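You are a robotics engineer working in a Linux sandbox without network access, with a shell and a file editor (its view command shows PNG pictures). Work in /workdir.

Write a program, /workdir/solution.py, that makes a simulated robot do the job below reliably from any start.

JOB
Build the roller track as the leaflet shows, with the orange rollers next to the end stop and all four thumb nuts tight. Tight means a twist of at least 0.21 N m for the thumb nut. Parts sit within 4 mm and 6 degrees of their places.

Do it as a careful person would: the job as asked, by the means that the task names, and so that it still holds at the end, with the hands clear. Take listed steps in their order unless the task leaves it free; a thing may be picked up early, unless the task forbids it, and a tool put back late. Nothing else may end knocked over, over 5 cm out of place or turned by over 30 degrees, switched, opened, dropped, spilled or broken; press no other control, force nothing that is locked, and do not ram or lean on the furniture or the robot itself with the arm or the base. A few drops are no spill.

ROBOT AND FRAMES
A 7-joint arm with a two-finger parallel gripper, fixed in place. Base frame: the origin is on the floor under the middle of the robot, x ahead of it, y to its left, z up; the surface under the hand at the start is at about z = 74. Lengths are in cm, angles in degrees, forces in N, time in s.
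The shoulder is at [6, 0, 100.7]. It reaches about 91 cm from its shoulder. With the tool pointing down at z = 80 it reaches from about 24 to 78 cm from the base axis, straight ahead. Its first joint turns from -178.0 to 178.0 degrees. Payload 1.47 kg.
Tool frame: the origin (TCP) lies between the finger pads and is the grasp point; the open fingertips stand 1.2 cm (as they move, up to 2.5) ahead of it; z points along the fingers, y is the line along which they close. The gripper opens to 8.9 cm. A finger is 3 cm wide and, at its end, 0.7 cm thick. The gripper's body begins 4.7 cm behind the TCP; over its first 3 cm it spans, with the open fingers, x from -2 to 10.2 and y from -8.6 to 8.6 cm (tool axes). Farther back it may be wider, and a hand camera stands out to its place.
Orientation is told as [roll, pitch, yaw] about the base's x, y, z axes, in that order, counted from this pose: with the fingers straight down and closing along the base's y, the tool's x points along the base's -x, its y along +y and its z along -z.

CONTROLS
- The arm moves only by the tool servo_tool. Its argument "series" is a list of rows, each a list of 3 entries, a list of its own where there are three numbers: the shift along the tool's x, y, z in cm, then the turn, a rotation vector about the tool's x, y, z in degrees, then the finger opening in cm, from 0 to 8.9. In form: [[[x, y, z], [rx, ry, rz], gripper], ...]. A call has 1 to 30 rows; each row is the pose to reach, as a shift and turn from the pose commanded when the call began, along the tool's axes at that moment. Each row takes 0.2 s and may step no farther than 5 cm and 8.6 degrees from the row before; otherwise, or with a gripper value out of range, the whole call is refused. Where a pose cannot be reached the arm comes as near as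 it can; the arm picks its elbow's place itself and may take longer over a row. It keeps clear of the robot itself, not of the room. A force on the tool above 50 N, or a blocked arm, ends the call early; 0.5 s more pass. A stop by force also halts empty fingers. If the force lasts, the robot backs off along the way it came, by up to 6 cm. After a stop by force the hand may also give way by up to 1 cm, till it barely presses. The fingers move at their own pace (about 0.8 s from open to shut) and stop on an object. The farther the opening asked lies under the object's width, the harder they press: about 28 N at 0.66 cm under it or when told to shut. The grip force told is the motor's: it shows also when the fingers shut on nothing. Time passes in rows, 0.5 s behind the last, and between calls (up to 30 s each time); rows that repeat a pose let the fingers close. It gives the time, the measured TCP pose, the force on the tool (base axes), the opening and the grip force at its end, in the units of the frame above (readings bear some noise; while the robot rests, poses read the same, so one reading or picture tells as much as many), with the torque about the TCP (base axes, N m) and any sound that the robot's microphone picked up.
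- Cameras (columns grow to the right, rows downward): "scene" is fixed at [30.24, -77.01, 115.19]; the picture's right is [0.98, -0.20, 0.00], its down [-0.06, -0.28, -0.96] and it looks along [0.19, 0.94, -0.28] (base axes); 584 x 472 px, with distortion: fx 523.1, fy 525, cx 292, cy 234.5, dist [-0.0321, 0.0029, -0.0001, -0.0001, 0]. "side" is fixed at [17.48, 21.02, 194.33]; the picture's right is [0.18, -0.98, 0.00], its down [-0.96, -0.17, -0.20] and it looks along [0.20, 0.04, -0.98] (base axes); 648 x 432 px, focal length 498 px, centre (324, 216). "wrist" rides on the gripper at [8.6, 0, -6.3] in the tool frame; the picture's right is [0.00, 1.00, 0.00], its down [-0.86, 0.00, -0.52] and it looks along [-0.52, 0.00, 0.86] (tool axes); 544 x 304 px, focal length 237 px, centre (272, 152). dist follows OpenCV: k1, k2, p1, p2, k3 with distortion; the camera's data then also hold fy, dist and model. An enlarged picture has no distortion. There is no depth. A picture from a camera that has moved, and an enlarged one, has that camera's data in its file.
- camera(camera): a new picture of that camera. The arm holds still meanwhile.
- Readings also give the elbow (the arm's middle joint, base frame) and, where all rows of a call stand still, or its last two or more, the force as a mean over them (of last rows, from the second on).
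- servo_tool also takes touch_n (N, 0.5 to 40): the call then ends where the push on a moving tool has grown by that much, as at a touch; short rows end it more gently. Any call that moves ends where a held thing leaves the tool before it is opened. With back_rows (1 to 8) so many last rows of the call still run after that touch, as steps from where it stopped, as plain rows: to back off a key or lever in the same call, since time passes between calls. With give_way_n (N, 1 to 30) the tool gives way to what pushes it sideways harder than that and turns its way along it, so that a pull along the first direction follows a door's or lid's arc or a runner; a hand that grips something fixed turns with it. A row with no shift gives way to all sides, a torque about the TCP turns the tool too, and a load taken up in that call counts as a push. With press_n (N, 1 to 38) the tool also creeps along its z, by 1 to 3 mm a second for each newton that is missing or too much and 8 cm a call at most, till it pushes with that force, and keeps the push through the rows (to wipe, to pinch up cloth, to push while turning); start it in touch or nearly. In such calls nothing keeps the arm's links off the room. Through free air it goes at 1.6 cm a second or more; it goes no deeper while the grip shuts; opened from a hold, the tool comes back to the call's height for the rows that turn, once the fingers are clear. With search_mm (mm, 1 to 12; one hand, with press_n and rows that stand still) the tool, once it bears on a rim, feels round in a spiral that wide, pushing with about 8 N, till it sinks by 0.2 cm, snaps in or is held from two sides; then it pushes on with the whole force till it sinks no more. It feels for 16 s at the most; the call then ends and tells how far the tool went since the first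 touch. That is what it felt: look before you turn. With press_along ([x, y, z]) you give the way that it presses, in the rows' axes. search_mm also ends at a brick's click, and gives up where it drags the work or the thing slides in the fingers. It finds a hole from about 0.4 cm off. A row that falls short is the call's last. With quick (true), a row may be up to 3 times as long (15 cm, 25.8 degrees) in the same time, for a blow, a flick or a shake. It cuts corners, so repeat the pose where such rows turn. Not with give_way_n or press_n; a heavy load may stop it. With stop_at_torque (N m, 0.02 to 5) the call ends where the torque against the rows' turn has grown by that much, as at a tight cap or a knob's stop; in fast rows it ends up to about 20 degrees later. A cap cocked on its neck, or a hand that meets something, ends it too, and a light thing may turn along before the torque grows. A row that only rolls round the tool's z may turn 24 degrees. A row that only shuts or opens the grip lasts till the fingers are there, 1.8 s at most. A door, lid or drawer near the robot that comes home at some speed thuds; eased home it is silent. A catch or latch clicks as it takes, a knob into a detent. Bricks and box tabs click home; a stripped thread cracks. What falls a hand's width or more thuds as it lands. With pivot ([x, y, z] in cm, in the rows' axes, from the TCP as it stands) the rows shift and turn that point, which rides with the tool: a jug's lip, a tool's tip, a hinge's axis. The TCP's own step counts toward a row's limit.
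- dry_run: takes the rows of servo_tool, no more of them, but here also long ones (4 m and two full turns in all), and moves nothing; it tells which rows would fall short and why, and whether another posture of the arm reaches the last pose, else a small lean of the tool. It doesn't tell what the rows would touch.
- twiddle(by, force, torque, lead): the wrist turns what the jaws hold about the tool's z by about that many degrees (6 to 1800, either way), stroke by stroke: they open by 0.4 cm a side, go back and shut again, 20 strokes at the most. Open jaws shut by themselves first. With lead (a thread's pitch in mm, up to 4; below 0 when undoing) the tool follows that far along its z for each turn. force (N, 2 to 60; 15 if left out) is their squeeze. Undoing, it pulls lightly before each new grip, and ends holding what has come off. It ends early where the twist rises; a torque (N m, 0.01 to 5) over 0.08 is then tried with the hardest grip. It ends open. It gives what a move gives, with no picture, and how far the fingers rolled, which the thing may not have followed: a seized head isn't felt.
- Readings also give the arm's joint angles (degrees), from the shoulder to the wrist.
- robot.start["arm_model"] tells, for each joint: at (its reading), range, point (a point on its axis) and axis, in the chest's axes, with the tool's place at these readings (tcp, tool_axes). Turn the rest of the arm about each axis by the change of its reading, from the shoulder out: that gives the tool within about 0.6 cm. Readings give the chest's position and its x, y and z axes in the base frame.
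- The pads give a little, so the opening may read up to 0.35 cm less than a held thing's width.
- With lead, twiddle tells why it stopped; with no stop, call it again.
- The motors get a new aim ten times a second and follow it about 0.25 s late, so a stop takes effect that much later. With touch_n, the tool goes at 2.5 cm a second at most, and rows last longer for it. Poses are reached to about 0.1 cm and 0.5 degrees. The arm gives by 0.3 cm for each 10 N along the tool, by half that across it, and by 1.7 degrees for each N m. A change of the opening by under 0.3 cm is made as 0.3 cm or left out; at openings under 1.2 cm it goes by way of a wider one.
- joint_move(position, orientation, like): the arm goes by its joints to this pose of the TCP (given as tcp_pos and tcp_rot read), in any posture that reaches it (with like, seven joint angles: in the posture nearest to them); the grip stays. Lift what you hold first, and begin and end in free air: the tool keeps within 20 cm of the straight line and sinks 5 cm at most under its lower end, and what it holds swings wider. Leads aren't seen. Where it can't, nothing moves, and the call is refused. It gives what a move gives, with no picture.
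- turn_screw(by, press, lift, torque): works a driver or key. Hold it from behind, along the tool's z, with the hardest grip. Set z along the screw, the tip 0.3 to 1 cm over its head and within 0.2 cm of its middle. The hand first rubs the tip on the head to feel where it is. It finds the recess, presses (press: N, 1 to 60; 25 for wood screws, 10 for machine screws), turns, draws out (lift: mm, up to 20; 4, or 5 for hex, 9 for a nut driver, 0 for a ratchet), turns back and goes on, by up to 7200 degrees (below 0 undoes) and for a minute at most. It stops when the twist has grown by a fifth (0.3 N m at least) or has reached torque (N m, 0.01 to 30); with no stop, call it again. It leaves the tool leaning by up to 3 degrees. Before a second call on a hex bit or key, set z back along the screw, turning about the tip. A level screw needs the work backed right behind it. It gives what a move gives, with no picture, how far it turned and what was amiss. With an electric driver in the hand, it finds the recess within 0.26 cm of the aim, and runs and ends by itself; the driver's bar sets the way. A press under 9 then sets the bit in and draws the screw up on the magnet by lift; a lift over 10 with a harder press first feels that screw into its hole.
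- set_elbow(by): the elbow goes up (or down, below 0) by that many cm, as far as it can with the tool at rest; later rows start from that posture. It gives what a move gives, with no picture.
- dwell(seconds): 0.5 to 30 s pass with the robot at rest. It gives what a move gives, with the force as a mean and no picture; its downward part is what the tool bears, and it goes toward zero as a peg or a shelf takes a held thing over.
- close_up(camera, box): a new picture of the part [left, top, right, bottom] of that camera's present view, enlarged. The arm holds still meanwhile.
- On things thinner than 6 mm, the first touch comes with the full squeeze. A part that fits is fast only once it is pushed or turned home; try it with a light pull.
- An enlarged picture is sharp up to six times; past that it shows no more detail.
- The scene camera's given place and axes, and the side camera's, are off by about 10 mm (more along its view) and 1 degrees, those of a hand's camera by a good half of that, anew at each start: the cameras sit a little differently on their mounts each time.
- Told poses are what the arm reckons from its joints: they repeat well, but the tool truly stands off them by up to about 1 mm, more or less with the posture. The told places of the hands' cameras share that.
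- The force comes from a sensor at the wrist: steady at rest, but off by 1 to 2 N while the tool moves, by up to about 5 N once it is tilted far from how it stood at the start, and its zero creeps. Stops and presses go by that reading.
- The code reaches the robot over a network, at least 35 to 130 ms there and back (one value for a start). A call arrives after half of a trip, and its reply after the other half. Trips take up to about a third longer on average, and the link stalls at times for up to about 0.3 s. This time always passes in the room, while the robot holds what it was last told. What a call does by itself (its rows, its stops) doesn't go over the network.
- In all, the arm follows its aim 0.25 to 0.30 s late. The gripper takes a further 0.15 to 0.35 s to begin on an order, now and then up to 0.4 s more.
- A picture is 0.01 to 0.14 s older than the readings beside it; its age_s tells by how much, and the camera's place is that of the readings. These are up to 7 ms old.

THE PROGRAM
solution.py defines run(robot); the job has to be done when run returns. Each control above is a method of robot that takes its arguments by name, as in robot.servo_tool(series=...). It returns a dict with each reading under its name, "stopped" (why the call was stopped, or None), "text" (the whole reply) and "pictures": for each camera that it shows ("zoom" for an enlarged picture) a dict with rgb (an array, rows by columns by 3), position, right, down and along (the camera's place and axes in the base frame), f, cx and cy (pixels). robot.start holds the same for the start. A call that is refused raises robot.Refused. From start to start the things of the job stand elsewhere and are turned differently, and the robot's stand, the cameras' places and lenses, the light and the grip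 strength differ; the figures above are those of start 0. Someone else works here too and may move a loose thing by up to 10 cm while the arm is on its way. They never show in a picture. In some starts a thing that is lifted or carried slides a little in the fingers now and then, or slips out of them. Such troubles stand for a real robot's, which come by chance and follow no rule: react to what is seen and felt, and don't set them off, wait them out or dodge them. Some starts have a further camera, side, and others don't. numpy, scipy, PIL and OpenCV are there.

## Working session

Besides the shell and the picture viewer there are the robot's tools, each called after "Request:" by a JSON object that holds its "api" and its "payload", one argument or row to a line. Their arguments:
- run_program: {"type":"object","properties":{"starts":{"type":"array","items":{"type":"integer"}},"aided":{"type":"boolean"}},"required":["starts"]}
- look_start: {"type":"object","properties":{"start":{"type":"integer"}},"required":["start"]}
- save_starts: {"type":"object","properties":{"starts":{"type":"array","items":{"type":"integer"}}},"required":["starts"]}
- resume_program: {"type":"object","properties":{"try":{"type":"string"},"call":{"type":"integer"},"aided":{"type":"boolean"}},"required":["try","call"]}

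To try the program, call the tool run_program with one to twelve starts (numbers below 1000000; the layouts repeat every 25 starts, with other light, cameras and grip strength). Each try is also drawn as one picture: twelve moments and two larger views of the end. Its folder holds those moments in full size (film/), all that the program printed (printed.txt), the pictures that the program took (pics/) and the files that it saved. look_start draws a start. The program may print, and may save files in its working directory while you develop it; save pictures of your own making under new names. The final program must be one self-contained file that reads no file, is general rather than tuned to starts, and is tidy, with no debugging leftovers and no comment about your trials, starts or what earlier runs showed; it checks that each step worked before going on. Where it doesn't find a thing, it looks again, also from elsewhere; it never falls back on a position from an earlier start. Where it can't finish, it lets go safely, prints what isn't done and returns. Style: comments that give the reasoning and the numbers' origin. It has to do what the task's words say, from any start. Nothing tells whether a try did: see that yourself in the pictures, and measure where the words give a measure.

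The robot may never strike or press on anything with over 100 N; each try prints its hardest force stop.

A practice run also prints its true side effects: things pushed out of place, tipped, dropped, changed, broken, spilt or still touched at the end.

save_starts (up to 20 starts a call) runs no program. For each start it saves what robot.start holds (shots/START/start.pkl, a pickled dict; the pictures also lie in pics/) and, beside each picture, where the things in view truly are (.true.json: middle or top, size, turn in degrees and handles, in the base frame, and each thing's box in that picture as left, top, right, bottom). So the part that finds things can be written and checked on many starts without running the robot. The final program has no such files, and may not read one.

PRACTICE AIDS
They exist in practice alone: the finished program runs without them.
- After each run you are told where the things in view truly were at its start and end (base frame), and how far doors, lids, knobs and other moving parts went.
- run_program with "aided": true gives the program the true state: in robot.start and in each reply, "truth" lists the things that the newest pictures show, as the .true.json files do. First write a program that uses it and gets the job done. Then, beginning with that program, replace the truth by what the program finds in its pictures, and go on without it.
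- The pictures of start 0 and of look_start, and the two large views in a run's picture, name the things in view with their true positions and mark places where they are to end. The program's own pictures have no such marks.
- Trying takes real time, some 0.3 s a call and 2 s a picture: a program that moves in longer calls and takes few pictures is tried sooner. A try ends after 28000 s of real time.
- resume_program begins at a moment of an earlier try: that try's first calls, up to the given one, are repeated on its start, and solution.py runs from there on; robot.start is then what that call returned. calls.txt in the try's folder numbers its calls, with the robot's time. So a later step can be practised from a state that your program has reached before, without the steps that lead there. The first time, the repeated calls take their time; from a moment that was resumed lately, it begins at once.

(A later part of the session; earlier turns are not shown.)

```bash
cd /workdir; cat src/a_geom.py src/b_parts.py
```

```text
"""Builds the roller track in the leaflet's order: rails, steel rollers, orange rollers,
end stop, sleeves, guide bars, thumb nuts.

Everything is measured with the wrist camera.  Its mount is first calibrated on the base
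plate; then each part is found by colour, located by fitting its edges, measured again in
the fingers just before it goes in, and checked by touch and by sight once it is in.
Lengths are in cm, angles in degrees, forces in N, torques in N m.
"""
import itertools
from contextlib import suppress

import cv2
import numpy as np
from scipy.ndimage import gaussian_filter1d
from scipy.optimize import least_squares
from scipy.spatial.transform import Rotation

X, Y, Z = np.eye(3)
SQUARE_TURNS = np.round(Rotation.create_group('O').as_matrix())  # the 24 ways to lay a box square
inv = np.linalg.inv
norm = np.linalg.norm


class Trouble(Exception):
    """A step went wrong in a way that a fresh look and another go may mend."""


# ---------------------------------------------------------------- poses (4 x 4 matrices)

def rot(vector):
    return Rotation.from_rotvec(np.array(vector, float), degrees=True).as_matrix()


def rotvec(matrix):
    return Rotation.from_matrix(matrix).as_rotvec(degrees=True)


def frame(place=(0, 0, 0), axes=np.eye(3)):
    pose = np.eye(4)
    pose[:3, :3], pose[:3, 3] = axes, place
    return pose


def shifted(pose, by):
    return frame(pose[:3, 3] + by, pose[:3, :3])


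def turned(pose, vector, pivot):
    turn = rot(vector)
    return frame(pivot - turn @ pivot, turn) @ pose


def apply(pose, points):
    return np.asarray(points, float) @ pose[:3, :3].T + pose[:3, 3]


def unit(vectors):
    return vectors / np.maximum(norm(vectors, axis=-1, keepdims=True), 1e-9)


def wrap(angle):
    return (angle + 180) % 360 - 180


def bearing(vector):
    return np.degrees(np.arctan2(vector[1], vector[0]))


def angle_between(a, b):
    return np.degrees(np.arccos(np.clip(unit(a) @ unit(b), -1, 1)))


def gap(a, b):
    """Distance and angle between two poses."""
    return norm(a[:3, 3] - b[:3, 3]), norm(rotvec(a[:3, :3].T @ b[:3, :3]))


def tool_axes(heading, pitch=0.0, roll=0.0):
    """Fingers down and the camera's side towards `heading`; pitch swings the fingers
    towards that side, roll swings them to its left."""
    return rot(Z * heading) @ rot(X * roll) @ rot(-Y * pitch) @ np.diag([1.0, -1, -1])


# ---------------------------------------------------------------- boxes: (pose, half sizes)

def box(x0, x1, y0, y1, z0, z1):
    low, high = np.array([x0, y0, z0], float), np.array([x1, y1, z1], float)
    return frame((low + high) / 2), abs(high - low) / 2


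def placed(pose, boxes):
    return [(pose @ own, half) for own, half in boxes]


def skin(boxes, step=0.7):
    """Points all over the faces of the boxes."""
    points = []
    for pose, half in boxes:
        grid = np.meshgrid(*[np.linspace(-h, h, int(np.ceil(2 * h / step)) + 1) for h in half])
        grid = np.stack(grid, -1).reshape(-1, 3)
        points.append(apply(pose, grid[(abs(grid) > half - 1e-6).any(1)]))
    return np.vstack(points)


def clearances(points, boxes, enough=1.0):
    """The least distance from the points to each box (below 0 inside), up to `enough`."""
    result = np.full(len(boxes), enough)
    low, high = points.min(0) - enough, points.max(0) + enough
    for k, (pose, half) in enumerate(boxes):
        extent = abs(pose[:3, :3]) @ half
        if (pose[:3, 3] + extent > low).all() and (pose[:3, 3] - extent < high).all():
            near = points[points[:, 2] < pose[2, 3] + extent[2] + enough]
            out = abs((near - pose[:3, 3]) @ pose[:3, :3]) - half
            result[k] = (norm(np.maximum(out, 0), axis=1) + np.minimum(out.max(1), 0)).min(initial=enough)
    return result


def hidden(points, eye, boxes):
    """Which of the points have one of the boxes between them and the eye."""
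    result = np.zeros(len(points), bool)
    for pose, half in boxes:
        start = (eye - pose[:3, 3]) @ pose[:3, :3]
        way = (points - eye) @ pose[:3, :3] + 1e-12
        a, b = (-half - start) / way, (half - start) / way
        enter, leave = np.minimum(a, b).max(1), np.maximum(a, b).min(1)
        result |= (enter < leave) & (enter < 0.995) & (leave > 0)
    return result


# ---------------------------------------------------------------- the kit and the hand
# All sizes are the kit's own, measured in enlarged pictures.  A part's frame has its origin
# in the part's middle, x along a long part and z up.  The plate's frame lies in the middle
# of its top face, with x along the arrow.

PLATE_THICKNESS = 0.8
STUD_X, STUD_Y, STUD_HEIGHT = 15.0, 8.5, 9.9
STUDS = [(x, y) for y in (STUD_Y, -STUD_Y) for x in (-STUD_X, STUD_X)]
SLOTS, SLOT_WIDTH, SLOT_DEPTH = 4.6 * (np.arange(6) - 2.5), 0.9, 1.3
RAIL_HEIGHT, SLEEVE_HEIGHT, BAR_HEIGHT, NUT_HEIGHT, STOP_HEIGHT = 3.6, 3.0, 1.6, 1.6, 6.2
ROLLER_RADIUS, ROLLER_AXIS_HEIGHT = 1.35, 2.7
TRAY_THICKNESS = 0.8
LEAN = rot(-X * 30)  # of the leaflet, which stands behind the plate
ARROW = [(-12, -0.9), (2, -0.9), (2, -2.7), (8, 0), (2, 2.7), (2, 0.9), (-12, 0.9)]


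class Shape:
    """The edges by which a thing is located, as sample points with their tangents and the
    normals of the two faces that meet there."""

    def __init__(self, half, core, shiny=False):
        self.half, self.shiny = np.array(half, float), shiny
        self.enough = 0.35 if shiny else 0.48  # share of its edges to be found; bright steel shows fewer
        self.core = [(frame(), np.array(core, float))]  # solid: it hides the edges behind it
        self.samples = np.zeros((0, 4, 3))
        self.cylinders = []

    def add(self, *columns):
        self.samples = np.concatenate([self.samples, np.stack(np.broadcast_arrays(*columns), 1)])

    def line(self, a, b, face, other, count=None):
        a, b = np.array(a, float), np.array(b, float)
        share = np.linspace(0.15, 0.85, count or int(np.clip(norm(b - a), 6, 24)))
        self.add(a + share[:, None] * (b - a), unit(b - a), face, other)

    def circle(self, middle, face, radius, rim=False, count=24):
        """A circle on a face: a hole's mouth, or with `rim` the end of a cylinder."""
        angle = np.linspace(0, 2 * np.pi, count, endpoint=False)[:, None]
        out = np.cos(angle) * Y + np.sin(angle) * np.cross(face, Y)
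        self.add(middle + radius * out, np.cross(face, out), face, out if rim else face)

    def block(self, middle=(0, 0, 0), top=True):
        for along in range(3):
            for i, j in itertools.product((-1, 1), repeat=2):
                face, other = i * np.eye(3)[along - 1], j * np.eye(3)[along - 2]
                if top or max(face[2], other[2]) < 1:
                    centre, way = middle + (face + other) * self.half, np.eye(3)[along] * self.half
                    self.line(centre - way, centre + way, face, other)

    def cylinder(self, a, b, radius, count):
        self.cylinders.append((np.array(a, float), np.array(b, float), radius, count))

    def include(self, other, pose):
        point, *directions = other.samples.transpose(1, 0, 2)
        self.add(apply(pose, point), *(np.array(directions) @ pose[:3, :3].T))
        self.cylinders += [(apply(pose, a), apply(pose, b), *rest) for a, b, *rest in other.cylinders]
        self.core += placed(pose, other.core)

    def edges(self, pose, eye, screens):
        """Points and tangents of the edges that the eye sees, in the thing's own frame."""
        own_eye = apply(inv(pose), eye)
        point, tangent, face, other = self.samples.transpose(1, 0, 2)
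        sight = unit(own_eye - point)
        facing = np.maximum((face * sight).sum(1), (other * sight).sum(1)) > 0.03
        points, tangents = [point[facing]], [tangent[facing]]
        for a, b, radius, count in self.cylinders:  # a cylinder's outline depends on the eye
            axis = unit(b - a)
            across = own_eye - a - (own_eye - a) @ axis * axis
            if norm(across) > 1.5 * radius:
                sine = radius / norm(across)
                for side in (-1, 1):
                    out = sine * unit(across) + side * np.sqrt(1 - sine ** 2) * np.cross(axis, unit(across))
                    points.append(a + np.linspace(0.1, 0.9, count)[:, None] * (b - a) + radius * out)
                    tangents.append(np.tile(axis, (count, 1)))
        points, tangents = np.vstack(points), np.vstack(tangents)
        seen = ~hidden(apply(pose, points), eye, list(screens) + placed(pose, self.core))
        return points[seen], tangents[seen]


def plate_shape():
    shape = Shape((17, 10, PLATE_THICKNESS / 2), (0, 0, 0))
    shape.block(middle=-Z * PLATE_THICKNESS / 2)
    for a, b in zip(ARROW, ARROW[1:] + ARROW[:1]):
        shape.line((*a, 0.02), (*b, 0.02), Z, Z, count=20)
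    for x, y in STUDS:
        shape.cylinder((x, y, 0), (x, y, STUD_HEIGHT), 0.4, 12)
    return shape


def leaflet_shape():
    """The leaflet's lower edge, 42 long and on a foot 0.3 thick, and the lower part of its sides."""
    shape, face, foot = Shape((21, 0, 0), (0, 0, 0)), LEAN @ -Y, 0.3 * Z
    shape.line(foot - 28 * X, foot + 28 * X, face, face, count=40)  # its samples span the middle 70 %
    for end in (foot + 21 * X, foot - 21 * X):
        shape.line(end, end + LEAN @ Z * 9, face, face, count=20)
    return shape


def teeth_shape(face):
    """Where the slots cross a rail's top; with its chamfers a slot is 1.4 wide."""
    shape = Shape((16.5, 1.0, RAIL_HEIGHT / 2), (0, 0, 0))
    for x in np.r_[SLOTS - 0.7, SLOTS + 0.7]:
        shape.line(face * RAIL_HEIGHT / 2 + (x, -1, 0), face * RAIL_HEIGHT / 2 + (x, 1, 0), face, face)
    return shape


def rail_shape(toppled=False):
    top = RAIL_HEIGHT / 2
    shape = Shape((16.5, 1.0, top), (16.4, 0.9, top - 0.1))
    shape.block(top=False)
    shape.include(teeth_shape(Z), np.eye(4))
    for side in (-1, 1):
        shape.line((16.5 * side, -1, top), (16.5 * side, 1, top), Z, Z)
        for a, b in zip([-16.5, *(SLOTS + 0.7)], [*(SLOTS - 0.7), 16.5]):
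            shape.line((a, side, top), (b, side, top), Z, side * Y)
    for x, face in itertools.product((-STUD_X, STUD_X), (Z, -Z)):
        shape.circle(x * X + top * face, face, 0.46)
    for x, side in itertools.product(SLOTS, (Y, -Y)) if toppled else ():  # it shows the slots' outline
        outline = side + np.array([(x + i * SLOT_WIDTH / 2, 0, top - depth)
                                   for i, depth in ((-1, 0.3), (-1, SLOT_DEPTH), (1, SLOT_DEPTH), (1, 0.3))])
        for a, b in zip(outline, outline[1:]):
            shape.line(a, b, side, side)
    return shape


def bar_shape():
    shape = Shape((16.5, 1.1, BAR_HEIGHT / 2), (16.4, 1.0, 0.7))
    shape.block()
    for x, face in itertools.product((-STUD_X, STUD_X), (Z, -Z)):
        shape.circle(x * X + BAR_HEIGHT / 2 * face, face, 0.46)
    return shape


def stop_shape():
    shape = Shape((6.0, 0.8, STOP_HEIGHT / 2), (5.9, 0.7, 3.0))
    shape.block()
    return shape


def roller_shape(axle=0.4, body=1.39, shiny=False):
    shape = Shape((9.3, ROLLER_RADIUS, ROLLER_RADIUS), (7.2, 0.9, 0.9), shiny)
    shape.cylinder(-7.1 * X, 7.1 * X, body, 16)
    for end in (X, -X):
        shape.circle(7.1 * end, end, 1.39, rim=True)
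        shape.circle(7.3 * end, end, 1.1, rim=True)  # the chamfer ends at the black bearing
        shape.cylinder(7.5 * end, 9.2 * end, axle, 8)
        shape.circle(9.3 * end, end, axle, rim=True, count=12)
    return shape


def ring_shape(radius, height, bore, collar=0.0):
    """A sleeve, or a nut's head, which stands on a narrow collar."""
    shape = Shape((radius, radius, height / 2), (0.65 * radius, 0.65 * radius, height / 2 - collar - 0.1))
    top, bottom = Z * height / 2, Z * (collar - height / 2)
    shape.cylinder(bottom, top, radius, 8)
    for middle, face in ((top, Z), (bottom, -Z)):
        shape.circle(middle, face, radius, rim=True, count=36)
        shape.circle(middle, face, bore)
    return shape


PLATE, LEAFLET = plate_shape(), leaflet_shape()
# Bright steel mirrors the wood along its outline, so on the bench it looks 0.1 slimmer.
ON_WOOD = {'steel roller': roller_shape(0.3, 1.29, True), 'orange roller': roller_shape(0.3, 1.39, True)}
SHAPES = {'rail': rail_shape(), 'steel roller': roller_shape(), 'orange roller': roller_shape(),
          'end stop': stop_shape(), 'sleeve': ring_shape(1.0, SLEEVE_HEIGHT, 0.44),
          'bar': bar_shape(), 'nut': ring_shape(1.48, NUT_HEIGHT, 0.42, 0.5)}
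TOPPLED_SHAPES = {**SHAPES, 'rail': rail_shape(toppled=True), 'nut': ring_shape(1.48, NUT_HEIGHT, 0.42, 0.5)}
TOPPLED_SHAPES['nut'].include(ring_shape(0.79, 0.5, 0.42), frame(-0.55 * Z))  # it shows its bright collar
COUNTS = {'rail': 2, 'steel roller': 4, 'orange roller': 2, 'end stop': 1, 'sleeve': 4,
          'bar': 2, 'nut': 4}
RINGS = ('sleeve', 'nut')
ROLLERS = ('steel roller', 'orange roller')


def fingertip(opening):
    """How far the tips stand ahead of the TCP: the fingers swing on links 5.5 long."""
    return np.sqrt(5.5 ** 2 - (opening / 2 - 0.9) ** 2) - 3.0


def finger_boxes(opening):
    tip, boxes = fingertip(opening), []
    for side in (-1, 1):
        pad = side * opening / 2
        boxes += [box(-1.6, 1.6, pad, pad + side * 0.7, tip - 0.9, tip),
                  box(-1.6, 1.6, pad, pad + side * 1.35, tip - 4.0, tip - 0.9),
                  box(-1.6, 1.6, pad, pad + side * 2.3, tip - 5.0, tip - 4.0),
                  box(-1.2, 1.2, pad, pad + side * 3.6, tip - 6.0, tip - 5.0),
                  box(-1.0, 1.0, pad, pad + side * 5.1, tip - 9.0, tip - 6.0)]
    return boxes


HAND = [box(-2.7, 2.7, -5.2, 5.2, -8.0, -4.7), box(-3.8, 3.8, -5.2, 5.2, -15.0, -8.0),
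        box(7.5, 11.8, -1.5, 1.5, -10.8, -5.8),  # the camera
        box(3.0, 8.6, -0.7, 0.7, -13.0, -8.5),  # its stalk
        box(-6.0, -3.0, -2.5, 2.5, -12.5, -8.2),  # the box on the other side
        box(-5.0, 5.0, -5.0, 5.0, -28.0, -15.0)]  # the wrist
HAND_SKIN = skin(HAND, 0.8)  # so close that no stud passes between its points
```

```bash
cd /workdir; cat src/c_vision.py src/d_arm.py
```

```text
# ---------------------------------------------------------------- seeing

class View:
    """An enlarged wrist picture (these have no distortion) and where it was taken."""

    def __init__(self, picture, mount, tool_to_camera, opening):
        self.rgb = picture['rgb'].astype(np.float32)
        self.size = np.array(self.rgb.shape[1::-1])
        self.focal = picture['f']
        self.centre = np.array([picture['cx'], picture['cy']]) - 0.5  # told from the pixel's corner
        self.told = camera_pose(picture)
        self.tool = self.told @ inv(tool_to_camera)
        self.fingers = placed(self.tool, finger_boxes(opening))
        self.correct(mount)

    def correct(self, mount):
        self.pose = self.told @ mount
        self.eye = self.pose[:3, 3]

    def project(self, points):
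        local = (points - self.eye) @ self.pose[:3, :3]
        return self.centre + self.focal * local[..., :2] / np.maximum(local[..., 2:], 0.1)

    def inside(self, pixels, margin=0):
        return ((pixels > margin) & (pixels < self.size - 1 - margin)).all(-1)

    def shows(self, points, screens=()):
        return self.inside(self.project(points), 8) & ~hidden(points, self.eye, self.fingers + list(screens))

    def edges(self, shape, pose, screens):
        """The shape's edge points in this picture: in its own frame, in pixels, the
        normals in the picture and the pixels per cm there."""
        own, tangents = shape.edges(pose, self.eye, self.fingers + list(screens))
        points = apply(pose, own)
        pixels = self.project(points)
        way = unit(self.project(apply(pose, own + 0.01 * tangents)) - pixels)
        scale = self.focal / np.maximum((points - self.eye) @ self.pose[:3, 2], 0.1)
        keep = self.inside(pixels, 4)
        return own[keep], pixels[keep], way[keep, ::-1] * [1, -1], scale[keep]

    def layers(self, shape):
        """The picture in which a shape's edges are sought.  Bright steel has strong highlights
        and a faint outline, but it stands out from the wood by having no tint."""
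        if not shape.shiny:
            return self.rgb
        tint = (self.rgb[..., 0] - self.rgb[..., 2]) / (self.rgb.max(2) + 20)
        return np.dstack([0.5 * self.rgb, 300 * tint]).astype(np.float32)

    def nearest_edges(self, layers, pixels, normals, span):
        """The sharpest change of colour along each normal, nearer ones preferred, and
        whether it stands out from the grain (about 1 level a pixel)."""
        steps = np.arange(-span - 2, span + 2.1, 0.5)
        at = (pixels[:, None] + steps[:, None] * normals[:, None]).astype(np.float32)
        along = (normals[:, None, ::-1] * [1, -1]).astype(np.float32)
        profile = sum(cv2.remap(layers, at + k * along, None, cv2.INTER_LINEAR,
                                borderMode=cv2.BORDER_REPLICATE) for k in (-1.5, 0, 1.5)) / 3
        slope = 2 * norm(gaussian_filter1d(profile, 2, axis=1, order=1, mode='nearest'), axis=2)
        peak = (slope >= np.roll(slope, 1, 1)) & (slope > np.roll(slope, -1, 1)) & (abs(steps) <= span)
        merit = peak * np.sqrt(slope) * np.exp(-(steps / span) ** 2)
        best, row = np.clip(merit.argmax(1), 1, len(steps) - 2), np.arange(len(pixels))
        a, b, c = slope[row, best - 1], slope[row, best], slope[row, best + 1]
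        offset = steps[best] + 0.25 * np.clip((a - c) / np.minimum(a - 2 * b + c, -1e-6), -1, 1)
        return pixels + offset[:, None] * normals, peak[row, best] & (b > 2.5)


def camera_pose(picture):
    axes = np.array([picture['right'], picture['down'], picture['along']], float).T
    return frame(picture['position'], Rotation.from_matrix(axes).as_matrix())


class Matches:
    """Edge points of a shape paired with the edges found near them in one view."""

    def __init__(self, view, shape, pose, span, screens=()):
        own, pixels, normals, scale = view.edges(shape, pose, screens)
        self.view, self.expected, found = view, len(own), np.zeros(len(own), bool)
        if len(own):
            pixels, found = view.nearest_edges(view.layers(shape), pixels, normals, max(2.5, span * np.median(scale)))
        self.own, self.pixels, self.normals, self.scale = own[found], pixels[found], normals[found], scale[found]

    def misses(self, pose):
        """How far, in cm, the model's edges lie from those found."""
        return ((self.view.project(apply(pose, self.own)) - self.pixels) * self.normals).sum(1) / self.scale


def varied(pose, axes, change):
    """The pose after a shift along and a turn about the given axes (six numbers)."""
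    return frame(pose[:3, 3] + axes @ change[:3], rot(axes @ change[3:]) @ pose[:3, :3])


def search(shape, pose, views, spans, axes=np.eye(3), screens=(), step=0.12):
    """The pose on a grid (within +-spans) whose edges lie best on the pictures' edges."""
    lever = np.radians(max(shape.half.max() * 0.7, 2.0))
    counts = np.ceil(np.array(spans) * np.repeat([1, lever], 3) / step).astype(int)
    ranges = [np.linspace(-s, s, 2 * n + 1) for s, n in zip(spans, counts)]
    shifts, turns = (np.array(list(itertools.product(*r))) for r in (ranges[:3], ranges[3:]))
    score = np.zeros((len(turns), len(shifts)))
    for view in views:
        own, _, normals, scale = view.edges(shape, pose, screens)
        if len(own) < 5:
            continue
        shrink = min(1.0, 1.5 / (step * np.median(scale)))  # a grid step becomes 1.5 pixels
        small = cv2.resize(view.layers(shape), None, fx=shrink, fy=shrink, interpolation=cv2.INTER_AREA)
        small = cv2.GaussianBlur(small, (0, 0), 0.7)
        dx, dy = (cv2.Sobel(small, -1, *order) / 8 for order in ((1, 0), (0, 1)))
        # Edge strength across 12 directions, levelled so that a faint edge counts too.
        strength = np.stack([norm(dx * np.cos(a) + dy * np.sin(a), axis=2) for a in np.arange(12) * np.pi / 12])
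        strength = np.pad(strength / (strength + 8), ((0, 0), (1, 1), (1, 1)), constant_values=0.2)
        direction = np.round(np.arctan2(normals[:, 1], normals[:, 0]) * 12 / np.pi).astype(int) % 12
        for k, turn in enumerate(turns):
            points = apply(varied(pose, axes, np.r_[0, 0, 0, turn]), own) + (shifts @ axes.T)[:, None]
            at = np.clip((view.project(points) + 0.5) * shrink + 1, 0, np.array(strength.shape[:0:-1]) - 1).astype(int)
            score[k] += strength[direction, at[..., 1], at[..., 0]].sum(1)
    # Where the pictures cannot tell, the pose stays as it was.
    score *= 1 - 0.01 * norm(shifts, axis=1) - 0.01 * lever * norm(turns, axis=1)[:, None]
    if not score.any():
        return pose
    k, j = np.unravel_index(score.argmax(), score.shape)
    return varied(pose, axes, np.r_[shifts[j], turns[k]])


def refine(shape, pose, views, leeway, axes=np.eye(3), screens=()):
    """Fits the edges to a fraction of a pixel.  `leeway` tells how far each of the six
    freedoms may plausibly be off (0: not at all).  Gives the pose and the share of its
    edge points that were found where it puts them."""
    leeway, first = np.array(leeway, float), pose
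    free = np.eye(6)[leeway > 0] * leeway
    change, blur = np.zeros(len(free)), 0.09 if shape.shiny else 0.04
    for span in np.array([0.16, 0.08, 0.03]) + blur:
        matches = [Matches(view, shape, pose, span, screens) for view in views]

        def misses(values):
            trial = varied(first, axes, values @ free)
            return np.concatenate([m.misses(trial) for m in matches] + [0.03 * values])

        change = least_squares(misses, change, loss='cauchy', f_scale=span / 3, max_nfev=15).x
        pose = varied(first, axes, change @ free)
    good = sum((abs(m.misses(pose)) < np.maximum(blur, 0.9 / m.scale)).sum() for m in matches)
    return pose, good / max(sum(m.expected for m in matches), 25)


def reconcile(sightings, plate):
    """A first guess at the plate and the mount, from where each view saw the plate."""
    marks = skin([box(-15, 15, -8, 8, 0, 1)], 15)

    def unpack(values):
        return varied(plate, np.eye(3), np.r_[values[6:9], 0, 0, values[9]]), frame(values[:3], rot(values[3:6]))

    def misses(values):
        trial, mount = unpack(values)
        return np.concatenate([apply(told @ mount @ seen - trial, marks).ravel() for told, seen in sightings]
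                              + [0.03 * values[:6]])

    return unpack(least_squares(misses, np.zeros(10), loss='soft_l1', f_scale=0.05).x)


def calibrate(views, plate, mount):
    """Solves for the camera's true mount and the level plate's pose together."""
    def unpack(values):
        new_mount = mount @ frame(values[:3], rot(values[3:6]))
        for view in views:
            view.correct(new_mount)
        return varied(plate, np.eye(3), np.r_[values[6:9], 0, 0, values[9]]), new_mount

    def misses(values):
        trial = unpack(values)[0]
        return np.concatenate([m.misses(trial) for m in matches] + [0.03 * values[:6]])

    unpack(np.zeros(10))
    for span in (0.3, 0.15, 0.08):
        matches = [Matches(view, PLATE, plate, span) for view in views]
        solution = least_squares(misses, np.zeros(10), loss='cauchy', f_scale=span / 3, max_nfev=20)
        plate, mount = unpack(solution.x)
    return plate, mount, np.median(abs(solution.fun))


def to_hsv(rgb):
    return cv2.split(cv2.cvtColor(rgb.astype(np.float32), cv2.COLOR_RGB2HSV))


def colour_mask(view, name):
    """Where the picture has a part's colour.  The bench's wood serves as a grey card: in a
    light that makes the plate's arrow white, its red, green and blue are 0.5, 0.39 and 0.3."""
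    rgb = cv2.GaussianBlur(view.rgb, (0, 0), 0.8) / 255
    hue, saturation, _ = to_hsv(rgb)
    wood = (abs(hue - 30) < 13) & (abs(saturation - 0.42) < 0.2)
    if wood.mean() > 0.03:
        rgb = rgb * [0.5, 0.39, 0.3] / np.median(rgb[wood], axis=0)
    hue, saturation, value = to_hsv(rgb)
    masks = {'rail': (abs(hue - 220) < 20) & (saturation > 0.3),
             'bar': (abs(hue - 44) < 8) & (saturation > 0.55),
             'orange roller': (abs(hue - 16) < 6) & (saturation > 0.6),
             'end stop': (abs(wrap(hue)) < 9) & (saturation > 0.45),
             'steel roller': (saturation < 0.22) & (value > 0.3),
             'sleeve': (saturation < 0.22) & (value > 0.58),
             'nut': (saturation < 0.22) & (value < 0.4)}
    return masks[name].astype(np.float32)


CELL = 0.2  # of the maps seen from above


class Map:
    """The views' colour masks laid onto a level plane, as if seen from straight above."""

    def __init__(self, views, low, high):
        self.views, self.low = views, np.array(low[:2], float)
        self.grid = np.stack(np.meshgrid(*[np.arange(a, b, CELL) for a, b in zip(low[:2], high[:2])]), -1)

    def of(self, name, height):
        points = np.dstack([self.grid, np.full(self.grid.shape[:2], height)])
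        total, weights = np.zeros((2, *self.grid.shape[:2]), np.float32)
        for view in self.views:
            pixels = view.project(points)
            weight = view.inside(pixels) * (unit(view.eye - points)[..., 2] ** 6)  # steep views count most
            free = np.ones(view.rgb.shape[:2], np.float32)
            for finger in view.fingers:
                cv2.fillConvexPoly(free, cv2.convexHull(view.project(skin([finger], 9)).astype(np.int32)), 0)
            pixels = pixels.astype(np.float32)
            weight *= cv2.remap(free, pixels, None, cv2.INTER_NEAREST)
            total += weight * cv2.remap(colour_mask(view, name), pixels, None, cv2.INTER_LINEAR)
            weights += weight
        return total / np.maximum(weights, 1e-6)

    def peaks(self, image, length, width, bore, count):
        """Places and headings at which a patch of this size (a ring, given a bore) is
        filled and its surroundings are not."""
        reach = int(np.hypot(length, width) / 2 / CELL) + 6
        u, v = np.meshgrid(*[np.arange(-reach, reach + 1) * CELL] * 2)
        best, heading = np.full(image.shape, -1.0), np.zeros(image.shape)
        for angle in [0] if bore else np.arange(0, 180, max(2.5, 40 / max(length, width))):
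            c, s = np.cos(np.radians(angle)), np.sin(np.radians(angle))
            if bore:
                out = np.maximum(np.hypot(u, v) - width / 2, bore - np.hypot(u, v))
            else:
                out = np.maximum(abs(c * u + s * v) - length / 2, abs(c * v - s * u) - width / 2)
            inner, outer = out < -0.1, (out > 0.2) & (out < 0.9)
            score = cv2.filter2D(image, -1, (inner / inner.sum() - outer / outer.sum()).astype(np.float32),
                                 borderType=cv2.BORDER_REPLICATE)
            heading[score > best] = angle
            best = np.maximum(best, score)
        found = []
        while len(found) < count and best.max() > 0.4:
            at = np.unravel_index(best.argmax(), best.shape)
            found.append((self.grid[at], heading[at], best[at]))
            local = (self.grid - self.grid[at]) @ rot(Z * heading[at])[:2, :2]
            best[(abs(local) < [0.9 * length, 0.9 * width]).all(-1)] = -1
        return found


def find_plate(views, bench):
    """The plate's pose by its white arrow, or None."""
    for view in views:
        plan = Map([view], view.eye - 70, view.eye + 70)
        white = plan.of('sleeve', bench + PLATE_THICKNESS) > 0.5
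        labels = cv2.connectedComponents(white.astype(np.uint8))[1]
        for label in np.flatnonzero(abs(np.bincount(labels.ravel()) * CELL ** 2 - 42) < 16):  # the arrow's area
            points = plan.grid[labels == label]
            middle = points.mean(0)
            way = np.linalg.svd(points - middle, full_matrices=False)[2][0]
            along, across = (points - middle) @ way, (points - middle) @ [-way[1], way[0]]
            if abs(np.ptp(along) - 19.5) > 3 or abs(np.ptp(across) - 5.2) > 1.5:
                continue
            way *= np.sign(along[abs(across) > 1.5].mean())  # the barbs lie towards the head
            # The arrow's centre of area lies 1.5 behind the plate's middle.
            pose = frame([*(middle + 1.5 * way), bench + PLATE_THICKNESS], rot(Z * bearing(way)))
            pose, quality = match_plate([view], pose)
            if quality > 0.45:
                return pose
    return None


def match_plate(views, pose):
    """The plate as these views alone show it, whatever the mount's error."""
    pose = search(PLATE, pose, views, (2.1, 2.1, 1.5, 0, 0, 2), step=0.3)
    pose = search(PLATE, pose, views, (0.3, 0.3, 0.45, 0, 0, 0.6), step=0.15)
    return refine(PLATE, pose, views, (1, 1, 1, 1, 1, 1))


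class Part:
    def __init__(self, name, pose, askew=False):
        self.name, self.pose = name, pose
        self.fitted = False  # whether it is in its place on the track
        self.askew = askew  # whether it has come down on other things, so at any height and slope

    @property
    def shape(self):
        if self.name in ROLLERS and not self.fitted:
            return ON_WOOD[self.name]
        return (SHAPES if self.upright else TOPPLED_SHAPES)[self.name]

    @property
    def upright(self):
        return self.pose[2, 2] > 0.7

    @property
    def inverted(self):
        return self.pose[2, 2] < -0.7

    @property
    def on_end(self):
        return abs(self.pose[2, 0]) > 0.7

    @property
    def round(self):
        """Whether it looks the same from all sides."""
        return self.name in RINGS and abs(self.pose[2, 2]) > 0.5

    @property
    def heading(self):
        """Told by the axis that stays level as it topples: y for a ring or a part on end, else x."""
        return bearing(self.pose[:3, 1]) - 90 if self.name in RINGS or self.on_end else bearing(self.pose[:3, 0])

    @property
    def posture(self):
        """Its axes with heading and slope taken out, and the height of its middle as it rests so."""
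        axes = max(SQUARE_TURNS, key=lambda turn: (rot(Z * self.heading) @ turn * self.pose[:3, :3]).sum())
        return frame(Z * (abs(axes[2]) @ self.shape.half), axes)

    @property
    def place(self):
        return self.pose[:3, 3]

    def boxes(self, pose=None):
        if self.name in ROLLERS:  # four slats make an octagon
            own = [(frame(axes=rot(X * 45 * k)), np.array([7.35, 1.3, 0.5])) for k in range(4)]
            own.append(box(-9.3, 9.3, -0.25, 0.25, -0.25, 0.25))
        else:
            own = [(frame(), self.shape.half)]
        return placed(self.pose if pose is None else pose, own)

# ---------------------------------------------------------------- moving

LEAST_SPARE = 0.3  # of the arm's reach; stretched further, it no longer follows its rows


class Arm:
    """The arm in base-frame poses.  Rows count from the commanded pose, so that is kept."""

    def __init__(self, robot):
        self.robot, self.reading = robot, robot.start
        self.model = {key: np.array(value) for key, value in robot.start['arm_model'].items()}
        self.chest = frame(robot.start['chest position'], np.array(robot.start['chest axes']).T)
        self.rest = frame(self.model['tcp'], Rotation.from_matrix(self.model['tool_axes'].T).as_matrix())
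        self.shoulder = apply(self.chest, self.model['point'][1])
        self.aim = self.chest @ self.rest
        self.opening = min(8.9, self.width)
        self.tool_to_camera = inv(self.aim) @ camera_pose(robot.start['pictures']['wrist'])
        self.mount = np.eye(4)  # from the camera's told pose to its true one

    @property
    def pose(self):
        turn = Rotation.from_euler('xyz', self.reading['tcp_rot'], degrees=True).as_matrix()
        return frame(self.reading['tcp_pos'], turn @ np.diag([-1.0, 1, -1]))

    @property
    def width(self):
        return self.reading['gripper_width']

    @property
    def force(self):
        return np.array(self.reading['force'])

    @property
    def moment(self):
        return np.array(self.reading['moment'])

    def outward(self, place):
        return bearing(place - self.shoulder)

    def swing(self, pose):
        """The camera's heading, counted from straight away from the robot.  The last joint
        ends 175 degrees either way from there."""
        return wrap(bearing(pose[:3, 0]) - self.outward(pose[:3, 3]))

    def joints_for(self, pose):
        """Joint angles with the elbow up and over the line to the hand, or None."""
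        goal = inv(self.chest) @ pose
        joints = np.array([self.outward(pose[:3, 3]), 20, 0, 90, 0, 65, -self.swing(pose)])
        for _ in range(40):
            chain, axes, pivots = np.eye(4), [], []
            turns = Rotation.from_rotvec(self.model['axis'] * (joints - self.model['at'])[:, None], degrees=True)
            for axis, pivot, turn in zip(self.model['axis'], self.model['point'], turns.as_matrix()):
                axes.append(chain[:3, :3] @ axis)
                pivots.append(apply(chain, pivot))
                chain = chain @ frame(pivot - turn @ pivot, turn)
            tool = chain @ self.rest
            error = np.r_[(goal - tool)[:3, 3] / 30, np.radians(rotvec(goal[:3, :3] @ tool[:3, :3].T))]
            if norm(error) < 1e-3:
                low, high = self.model['range'].T
                return joints if ((joints > low + 5) & (joints < high - 5)).all() else None
            jacobian = np.c_[np.cross(axes, tool[:3, 3] - pivots) / 30, axes].T
            step = jacobian.T @ np.linalg.solve(jacobian @ jacobian.T + 0.002 * np.eye(6), error)
            joints = joints + np.degrees(step) * min(1, 0.4 / norm(step))
        return None

    def spare(self, pose):
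        """How much farther the arm could stretch.  By the arm's model, upper arm and forearm
        make 64.88, and the wrist lies 24.68 up the tool's axis and 7.6 beside it."""
        way = pose[:3, 3] - 24.68 * pose[:3, 2] - self.shoulder
        along = way @ pose[:3, 2]
        return 64.88 - np.hypot(along, np.sqrt(way @ way - along ** 2) - 7.6)

    def reaches(self, pose, spare=1.0):
        """Whether the pose has reach to spare and keeps the wrist bent (straight, it is singular)."""
        if self.spare(pose) < spare or abs(self.swing(pose)) > 140:
            return False
        joints = self.joints_for(pose)
        return joints is not None and joints[5] > 22

    def within(self, pose):
        """The pose, drawn in towards the robot if it is out of reach."""
        while self.spare(pose) < LEAST_SPARE and norm((pose[:3, 3] - self.shoulder)[:2]) > 20:
            pose = shifted(pose, -0.1 * rot(Z * self.outward(pose[:3, 3]))[:, 0])
        return pose

    def between(self, start, end, step):
        """Poses along a straight line; the hand turns the way that its last joint allows."""
        turn = wrap(self.outward(end[:3, 3]) - self.outward(start[:3, 3])) + self.swing(end) - self.swing(start)
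        lean = rotvec(start[:3, :3].T @ rot(-Z * turn) @ end[:3, :3])
        way = end[:3, 3] - start[:3, 3]
        count = int(np.ceil(max(norm(way) / step, (abs(turn) + norm(lean)) / min(8.3, 2.25 * step), 1e-6)))
        return [frame(start[:3, 3] + way * k, rot(Z * turn * k) @ start[:3, :3] @ rot(lean * k))
                for k in np.arange(1, count + 1) / count]

    def path(self, goals, step):
        return [pose for a, b in zip([self.aim, *goals], goals) for pose in self.between(a, b, step)]

    def follow(self, poses, **options):
        """Runs through the poses, one a row.  Tells why it stopped early, if it did."""
        while poses:
            rows = []
            for pose in poses[:30]:
                change = inv(self.aim) @ pose
                rows.append([change[:3, 3].tolist(), rotvec(change[:3, :3]).tolist(), float(self.opening)])
                if norm(rows[-1][1]) > 160:
                    break
            self.reading = self.robot.servo_tool(series=rows, **options)
            if self.reading['stopped']:
                self.aim = self.pose
                return self.reading['stopped']
            self.aim, poses = poses[len(rows) - 1], poses[len(rows):]
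        return None

    def move(self, *goals, step=3.5, **options):
        """Through free air and to rest: the last pose is held while the arm catches up.  Where
        the straight way leads out of reach, as when a leaning hand swings round, it bends inwards."""
        for _ in range(2):
            way = [self.within(pose) for pose in self.path(goals, step)[:-1]] + [goals[-1]]
            stopped = self.follow(self.path(way, 1.05 * step) + [goals[-1]] * 3, **options)
            if stopped:
                raise Trouble(stopped)
            # Stops and presses shift the commanded pose; at rest the readings show where it is.
            distance, angle = gap(self.pose, goals[-1])
            if distance < 0.25 and angle < 1.5:
                error = inv(self.aim) @ self.pose
                self.aim = self.aim @ frame(0.6 * error[:3, 3], rot(0.6 * rotvec(error[:3, :3])))
                return
            self.aim, goals = self.pose, goals[-1:]
        if distance > 0.6 or angle > 3:
            raise Trouble('the arm fell short')

    def feel(self, force, shift=0.0, **options):
        """Presses straight down with this force, while the hand moves sideways by `shift`."""
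        down, goal = (-Z @ self.aim[:3, :3]).tolist(), shifted(self.aim, shift)
        stopped = self.follow(self.path([goal], 0.25) + [goal] * 4, press_n=force, press_along=down, **options)
        self.aim = self.pose
        return stopped

    def grip(self, opening):
        self.opening = opening
        self.follow([self.aim] * 4)

    def let_go(self, opening):
        """Opens the fingers and backs them off along their length."""
        self.grip(min(opening, 8.9))
        self.move(*[self.within(self.aim @ frame(-back * Z)) for back in (2, 4)], step=1.5)

    @property
    def twist(self):
        """How far the upper arm is turned from its plain posture.  Rows let this creep, until
        the arm would meet the body or a joint its end."""
        return abs(self.reading['joint angles'][2])

    def raise_elbow(self):
        if self.twist > 25:
            self.reading = self.robot.set_elbow(by=30)

    def unwind(self, pose):
        """To a pose high in free air, with the joints in their plain posture."""
        turn = Rotation.from_matrix(pose[:3, :3] @ np.diag([-1.0, 1, -1])).as_euler('xyz', degrees=True)
        self.reading = self.robot.joint_move(position=pose[:3, 3].tolist(), orientation=turn.tolist(),
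                                             like=self.joints_for(pose).tolist())
        self.aim = pose
        self.move(pose)

    def facing(self, target, distance, swing=0, pitch=31):
        """A tool pose from which the camera looks at the target (at pitch 31, straight down).
        Where that is out of reach, the hand leans outwards or inwards as far as it has to."""
        away = self.outward(target)
        for lean in sorted(range(-60, 61, 4), key=abs):
            axes = rot(-lean * rot(Z * away)[:, 1]) @ tool_axes(away + swing, pitch)
            pose = frame(target - axes @ (self.tool_to_camera[:3, 3] + distance * self.tool_to_camera[:3, 2]), axes)
            if self.reaches(pose):
                return pose
        raise Trouble('no viewpoint within reach')

    def picture(self, left, top, right, bottom):
        reply = self.robot.close_up(camera='wrist', box=[float(v) for v in (left, top, right, bottom)])
        return View(reply['pictures']['zoom'], self.mount, self.tool_to_camera, self.width)

    def overview(self, tiles=1):
        """All that the camera sees; in more tiles it shows more detail."""
        size = np.array(self.robot.start['pictures']['wrist']['rgb'].shape[1::-1])
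        tile = size * min(1, 1.04 / tiles)  # tiles overlap a little
        corners = itertools.product(*np.linspace((0, 0), size - tile, tiles).T)
        return [self.picture(*corner, *(corner + tile)) for corner in corners]

    def close_up(self, boxes):
        """A picture just large enough for as much of the boxes as is in sight."""
        whole = View(self.robot.start['pictures']['wrist'], self.mount, self.tool_to_camera, self.width)
        whole.told = self.pose @ self.tool_to_camera
        whole.correct(self.mount)
        pixels = np.clip(whole.project(skin(boxes, 3)), 0, whole.size)
        half = whole.size * np.clip((np.ptp(pixels, axis=0) / whole.size).max() + 0.03, 1 / 5, 1) / 2
        middle = np.clip((pixels.min(0) + pixels.max(0)) / 2, half, whole.size - half)
        return self.picture(*(middle - half), *(middle + half))
```

```bash
cd /workdir; cat src/e_bench.py
```

```text
# ---------------------------------------------------------------- knowing the bench

# For each part: length, width and bore of the patch of colour that it shows from above.
PATCHES = {'rail': (33, 2.0, 0), 'bar': (33, 2.2, 0), 'end stop': (12, 1.6, 0),
           'steel roller': (14.5, 2.7, 0), 'orange roller': (14.5, 2.7, 0),
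           'sleeve': (2.0, 2.0, 0.3), 'nut': (3.0, 3.0, 0.3)}
# A part that slips from the fingers may topple: by what turn, and the patch that it then shows.
TOPPLED = {'rail': [(180 * X, (33, 2.0, 0)), (90 * X, (33, 3.4, 0)), (-90 * X, (33, 3.4, 0))],
           'bar': [(90 * X, (33, 1.6, 0))],
           'end stop': [(90 * X, (12, 6.2, 0)), (90 * Y, (6.2, 1.6, 0))],
           'sleeve': [(90 * Y, (3.0, 2.0, 0))],
           'nut': [(180 * Y, (3.0, 3.0, 0.8)), (90 * Y, (1.2, 2.9, 0)), (-90 * Y, (1.2, 2.9, 0))]}
BENCH_TOP = box(-60, 60, -27.5, 30, -4, -PLATE_THICKNESS)  # around the plate, as far as parts may lie
LEAFLET_BOX = frame(axes=LEAN) @ frame((0, 8.5, 16)), np.array([22.5, 10, 16])  # with its prop and a margin
PLATE_BOXES = [box(-17, 17, -10, 10, -PLATE_THICKNESS, 0),
               *[box(x - 0.4, x + 0.4, y - 0.4, y + 0.4, 0, STUD_HEIGHT) for x, y in STUDS],
               *[box(13.5, 16.5, 4.0 * side, 6.7 * side, 0, 2.6) for side in (-1, 1)]]  # the stop's brackets
TRAY = box(-6.7, 6.7, -2.7, 2.7, -ROLLER_RADIUS - TRAY_THICKNESS, -ROLLER_RADIUS)  # under each roller


class Bench:
    """Where the plate and the parts are."""

    def __init__(self, arm):
        self.arm = arm
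        self.level = 74.0  # as told; the calibration measures it
        self.plate = None
        self.site = None  # the plate's first pose: the bench is counted from there
        self.leaflet = None
        self.seats = []
        self.parts = []
        self.grooves = []  # the places of the rollers' tray
        self.last_seen = {}  # for each kind of part, where one went missing

    def local(self, points):
        return apply(inv(self.site), points)

    def loose(self, name):
        return [part for part in self.parts if part.name == name and not part.fitted]

    def missing(self, *names):
        """How many parts (of these kinds) are not accounted for."""
        return sum(COUNTS[name] - sum(part.name == name for part in self.parts) for name in names or COUNTS)

    def forget(self, part):
        self.parts.remove(part)
        self.last_seen.setdefault(part.name, part.place)

    def obstacles(self, without=None):
        tray = [piece for groove in self.grooves for piece in placed(groove, [TRAY])]
        return (placed(self.site, [BENCH_TOP]) + placed(self.leaflet, [LEAFLET_BOX]) + placed(self.plate, PLATE_BOXES)
                + tray + [piece for part in self.parts if part is not without for piece in part.boxes()])

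    def neighbours(self, part):
        """The loose parts that leave less than a finger's width (3) beside a part, the nearest first."""
        room = {other: clearances(skin(part.boxes()), other.boxes(), 3.0).min()
                for other in self.parts if other is not part and not other.fitted}
        return sorted((other for other in room if room[other] < 3), key=room.get)

    def free_places(self, part):
        """Where a part can be laid down with room around it, those in easiest reach first."""
        if part.name in ROLLERS:  # anywhere but in the tray it would roll off
            poses, room = self.grooves, 0.5
            things = [piece for other in self.parts for piece in other.boxes()]
        else:
            poses = [self.site @ frame((x, y, -PLATE_THICKNESS), rot(Z * turn)) @ part.posture
                     for x in range(-42, 43, 2) for y in range(-23, 5, 3)
                     for turn in range(0, 180 if part.upright else 360, 90)]
            corners = skin(part.boxes(np.eye(4)), 99)
            poses = [pose for pose in poses if self.local(apply(pose, corners))[:, 1].min() > -25]  # 2.5 from the edge
            things, room = self.obstacles()[1:], 2.5
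            if part.name == 'rail' and not part.upright:  # the lane that it came from may be all the room there is
                things, room = self.obstacles(part)[1:], 0.7
        poses = sorted(poses, key=lambda pose: abs(norm((pose[:3, 3] - self.arm.shoulder)[:2]) - 50))
        return [pose for pose in poses if clearances(skin(part.boxes(pose), 1.5), things, room).min() >= room]

    def locate_plate(self):
        arm = self.arm
        arm.opening = 0.8  # nearly shut, the fingers hide least
        arm.move(shifted(arm.aim, Z * max(2, self.level + 42 - arm.aim[2, 3])))
        for k, heading in enumerate((10, -30, 50, -70, 90, 30, -10, -50, 70)):
            target = np.r_[(arm.shoulder + 52 * rot(Z * heading)[:, 0])[:2], self.level]
            (arm.move if k else arm.unwind)(arm.facing(target, 52))
            plate = find_plate(arm.overview(), self.level)
            if plate is not None:
                return self.calibrate(frame([*plate[:2, 3], self.level + PLATE_THICKNESS],
                                            rot(Z * bearing(plate[:3, 0]))))
        raise Trouble('the base plate is not to be seen')

    def calibrate(self, plate):
        """The plate is seen from eight sides; only the true mount makes all views agree."""
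        arm, views, sightings = self.arm, [], []
        for along, distance, swing, pitch in ((-14, 36, 0, 25), (4, 34, 100, 28), (-4, 27, 70, 0),
                                              (-10, 26, 0, 0), (10, 26, 0, 0), (4, 27, -70, 0),
                                              (-4, 34, -100, 28), (14, 36, 0, 25)):
            arm.move(arm.facing(apply(plate, along * X), distance, swing, pitch))
            pair = [arm.close_up(placed(plate, [box(0, x, -11, 11, 0, 3)])) for x in (-18, 18)]
            seen, quality = match_plate(pair, plate)
            if quality > 0.45:
                views += pair
                sightings.append((pair[0].told, inv(pair[0].pose) @ seen))
        if len(sightings) < 5:
            raise Trouble('the base plate was not seen well enough')
        self.plate, arm.mount, miss = calibrate(views, *reconcile(sightings, plate))
        self.level = self.plate[2, 3] - PLATE_THICKNESS
        if miss > 0.06:  # a pixel in these views
            raise Trouble('the views of the base plate disagree')
        self.site, self.seats = self.plate, leaflet_steps(self.plate)

    def locate_leaflet(self, views):
        pose, axes = self.site @ frame((0, 19, -PLATE_THICKNESS)), self.site[:3, :3]
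        pose = search(LEAFLET, pose, views, (14, 8, 0, 0, 0, 16), axes, step=0.4)
        pose = search(LEAFLET, pose, views, (0.6, 0.6, 0, 0, 0, 1), axes, step=0.15)
        pose, quality = refine(LEAFLET, pose, views, (1, 1, 0, 0, 0, 1))
        if quality < 0.35:  # more than the wood's grain gives by chance
            raise Trouble('the leaflet is not to be seen')
        self.leaflet = pose

    def see_track(self, views, screens=(), anywhere=False):
        """The plate's pose, measured with all that is fitted to it, and how far that puts the
        studs from where they were (inf if the views don't show the track)."""
        track, pose = Shape(PLATE.half, (0, 0, 0)), self.plate
        track.include(PLATE, np.eye(4))
        for part in self.parts:
            if part.fitted:
                track.include(part.shape, inv(self.plate) @ part.pose)
        if anywhere:
            pose = search(track, pose, views, (12, 12, 0, 0, 0, 30), screens=screens, step=0.6)
        pose = search(track, pose, views, (0.75, 0.75, 0, 0, 0, 1.5), screens=screens, step=0.15)
        pose, quality = refine(track, pose, views, (1, 1, 0, 0, 0, 1), screens=screens)
        moved = norm(apply(pose - self.plate, [(x, y, 0) for x, y in STUDS]), axis=1).max()
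        return pose, moved if quality > 0.4 else np.inf

    def move_track(self, pose):
        for thing in self.seats + [part for part in self.parts if part.fitted]:
            thing.pose = pose @ inv(self.plate) @ thing.pose
        self.plate = pose

    def recognise(self, views):
        """Brings the loose parts up to date: those in sight are checked, missing ones sought."""
        for part in [part for part in self.parts if not part.fitted]:
            if self.in_sight(part, views, self.obstacles(part)) and self.measure(part, views)[1] < part.shape.enough:
                self.forget(part)
        corners = apply(self.site, skin([BENCH_TOP], 999))
        plan = Map(views, corners.min(0), corners.max(0))
        for name in filter(self.missing, SHAPES):
            found = [(colour + self.examine(part, views), part) for colour, part in self.candidates(name, plan)]
            for merit, part in sorted(found, key=lambda entry: -entry[0]):
                if merit > 1.05 and self.missing(name) and self.vacant(part):  # colour and edges must both agree
                    self.parts.append(part)
        for part in self.loose('steel roller') + self.loose('orange roller'):
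            if (len(self.grooves) < len(SLOTS) and abs(self.local(part.place)[2] - ROLLER_RADIUS) < 0.4
                    and all(gap(part.pose, groove)[0] > 2 for groove in self.grooves)):
                self.grooves.append(part.pose)
        self.last_seen = {name: place for name, place in self.last_seen.items() if self.missing(name)}

    def on_plate(self, place):
        return (abs(apply(inv(self.plate), [*place, 0])[:2]) < PLATE.half[:2]).all()

    def bases(self, name, place):
        """How high over the bench a loose part may rest there.  Rollers come in a tray."""
        if self.on_plate(place):
            return [PLATE_THICKNESS]
        if name not in ROLLERS:
            return [0]
        in_tray = len(self.grooves) < len(SLOTS) or any(norm(place - groove[:2, 3]) < 2 for groove in self.grooves)
        return [TRAY_THICKNESS] if in_tray else [0, TRAY_THICKNESS]

    def candidates(self, name, plan):
        """The patches that have a part's colour and size: how well (0 to 1), and the part there."""
        for turn, patch in [(0 * Y, PATCHES[name]), *TOPPLED.get(name, ())]:
            posture = Part(name, frame(axes=rot(turn))).posture
            # The outline lies on top, but on a cylinder that lies on its side it runs at mid-height.
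            rolls = name in ROLLERS or (name in RINGS and turn[1] % 180)
            outline = TRAY_THICKNESS * (name in ROLLERS) + posture[2, 3] * (1 if rolls else 2)
            for place, heading, colour in plan.peaks(plan.of(name, self.level + outline), *patch, COUNTS[name] + 6):
                for base in self.bases(name, place):
                    yield colour, Part(name, frame([*place, self.level + base], rot(Z * heading)) @ posture)

    def examine(self, part, views):
        """Fits a candidate's edges.  Tells the share that was found, or 0 if it can't be the part."""
        if not self.vacant(part):
            return 0
        spans = (0.6, 0.6, 0, 0, 0, 0 if part.round else 15) if part.name in RINGS else (1.5, 0.9, 0, 0, 0, 3)
        part.pose = search(part.shape, part.pose, views, spans, rot(Z * part.heading), step=0.15)
        part.pose, quality = self.measure(part, views)
        # From above, a rail on its teeth differs from an upright one only in showing no slots.
        if part.name == 'rail' and part.inverted:
            quality *= refine(teeth_shape(-Z), part.pose, views, (1, 0, 0, 0, 0, 0))[1] <= 0.25
        return quality * (quality > part.shape.enough and self.in_sight(part, views))

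    def outlines(self, name, place, view):
        """Level parts that look like something within 12 of a place, the best likeness first.  Steel
        is as grey as the plate, so rollers are sought everywhere instead of by their colour."""
        if name in ROLLERS:
            parts = [Part(name, frame(place, rot(Z * heading)) @ frame(across * Y))
                     for heading, across in itertools.product(range(0, 180, 10), range(-12, 13, 3))]
        else:
            parts = [part for _, part in self.candidates(name, Map([view], place - 35, place + 35))]
        likeness = {}
        for part in parts:
            axes = rot(Z * part.heading)
            pose = search(part.shape, part.pose, [view], (12, 1.5, 0, 0, 0, 5), axes, step=0.25)
            part.pose, likeness[part] = refine(part.shape, pose, [view], (1, 1, 1, 0, 3, 2), axes)
        return sorted(parts, key=lambda part: -likeness[part])

    def recognise_fallen(self, name, place, views):
        """Seeks a long part that has come down on other things near a place.  The first view,
        from above, shows where it may lie; the others add its height, slope and roll."""
        rolls, fits, screens = name not in ROLLERS, {}, self.obstacles()[1:]

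        def fit(pose, spans):
            part = Part(name, pose, askew=True)
            axes, sight = rot(Z * part.heading), unit(views[0].eye - part.place)
            pose = search(part.shape, pose, views, spans, np.c_[axes[:, :2], sight], step=0.25)
            part.pose, quality = refine(part.shape, pose, views, (1, 1, 1, 15 * rolls, 2, 2), axes, screens)
            fits[part] = quality * self.vacant(part)

        for part, roll in itertools.product(self.outlines(name, place, views[0])[:25], (-20, 0, 20) if rolls else (0,)):
            fit(turned(part.pose, roll * part.pose[:3, 0], part.place), (0.5, 0.25, 3.5, 0, 20, 2))
        for part in sorted(fits, key=fits.get)[-8:]:  # at the right height, its place and heading show better
            fit(part.pose, (0.75, 0.75, 0.75, 0, 4, 6))
        found = [part for part in fits if fits[part] > 0.55 and self.in_sight(part, views, self.obstacles())]
        if found and not self.plain_to_see(max(found, key=fits.get)):
            self.parts.append(max(found, key=fits.get))

    def plain_to_see(self, part):
        """Whether the usual search will find a part: it rests squarely (within 3 degrees and 0.4)
        on the bench, the tray or the plate, and is not as grey as what it lies on."""
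        height = part.place[2] - self.level - part.posture[2, 3]
        return (angle_between(part.pose[2, :3], part.posture[2, :3]) < 3
                and min(abs(height - base) for base in self.bases(part.name, part.place[:2])) < 0.4
                and not (part.name == 'steel roller' and self.on_plate(part.place[:2])))

    def in_sight(self, part, views, screens=()):
        """Whether both ends of a part show; else nothing tells where it lies along its length."""
        ends = apply(part.pose, part.shape.half * np.array([[1, 0, 1], [-1, 0, 1]]))
        return np.any([view.shows(ends, screens) for view in views], axis=0).all()

    def vacant(self, part):
        """Whether a part can lie there: on the bench, and not inside something known."""
        x, y, _ = self.local(part.place)
        things = self.obstacles(part)[1:]
        return abs(x) < 60 and -27.5 < y < 30 and clearances(part.place[None], things).min() > 0.5

    def measure(self, part, views):
        leeway = (1, 1, 0, 0, 0, 0 if part.round else 2)
        return refine(part.shape, part.pose, views, leeway, screens=self.obstacles(part)[1:])
```

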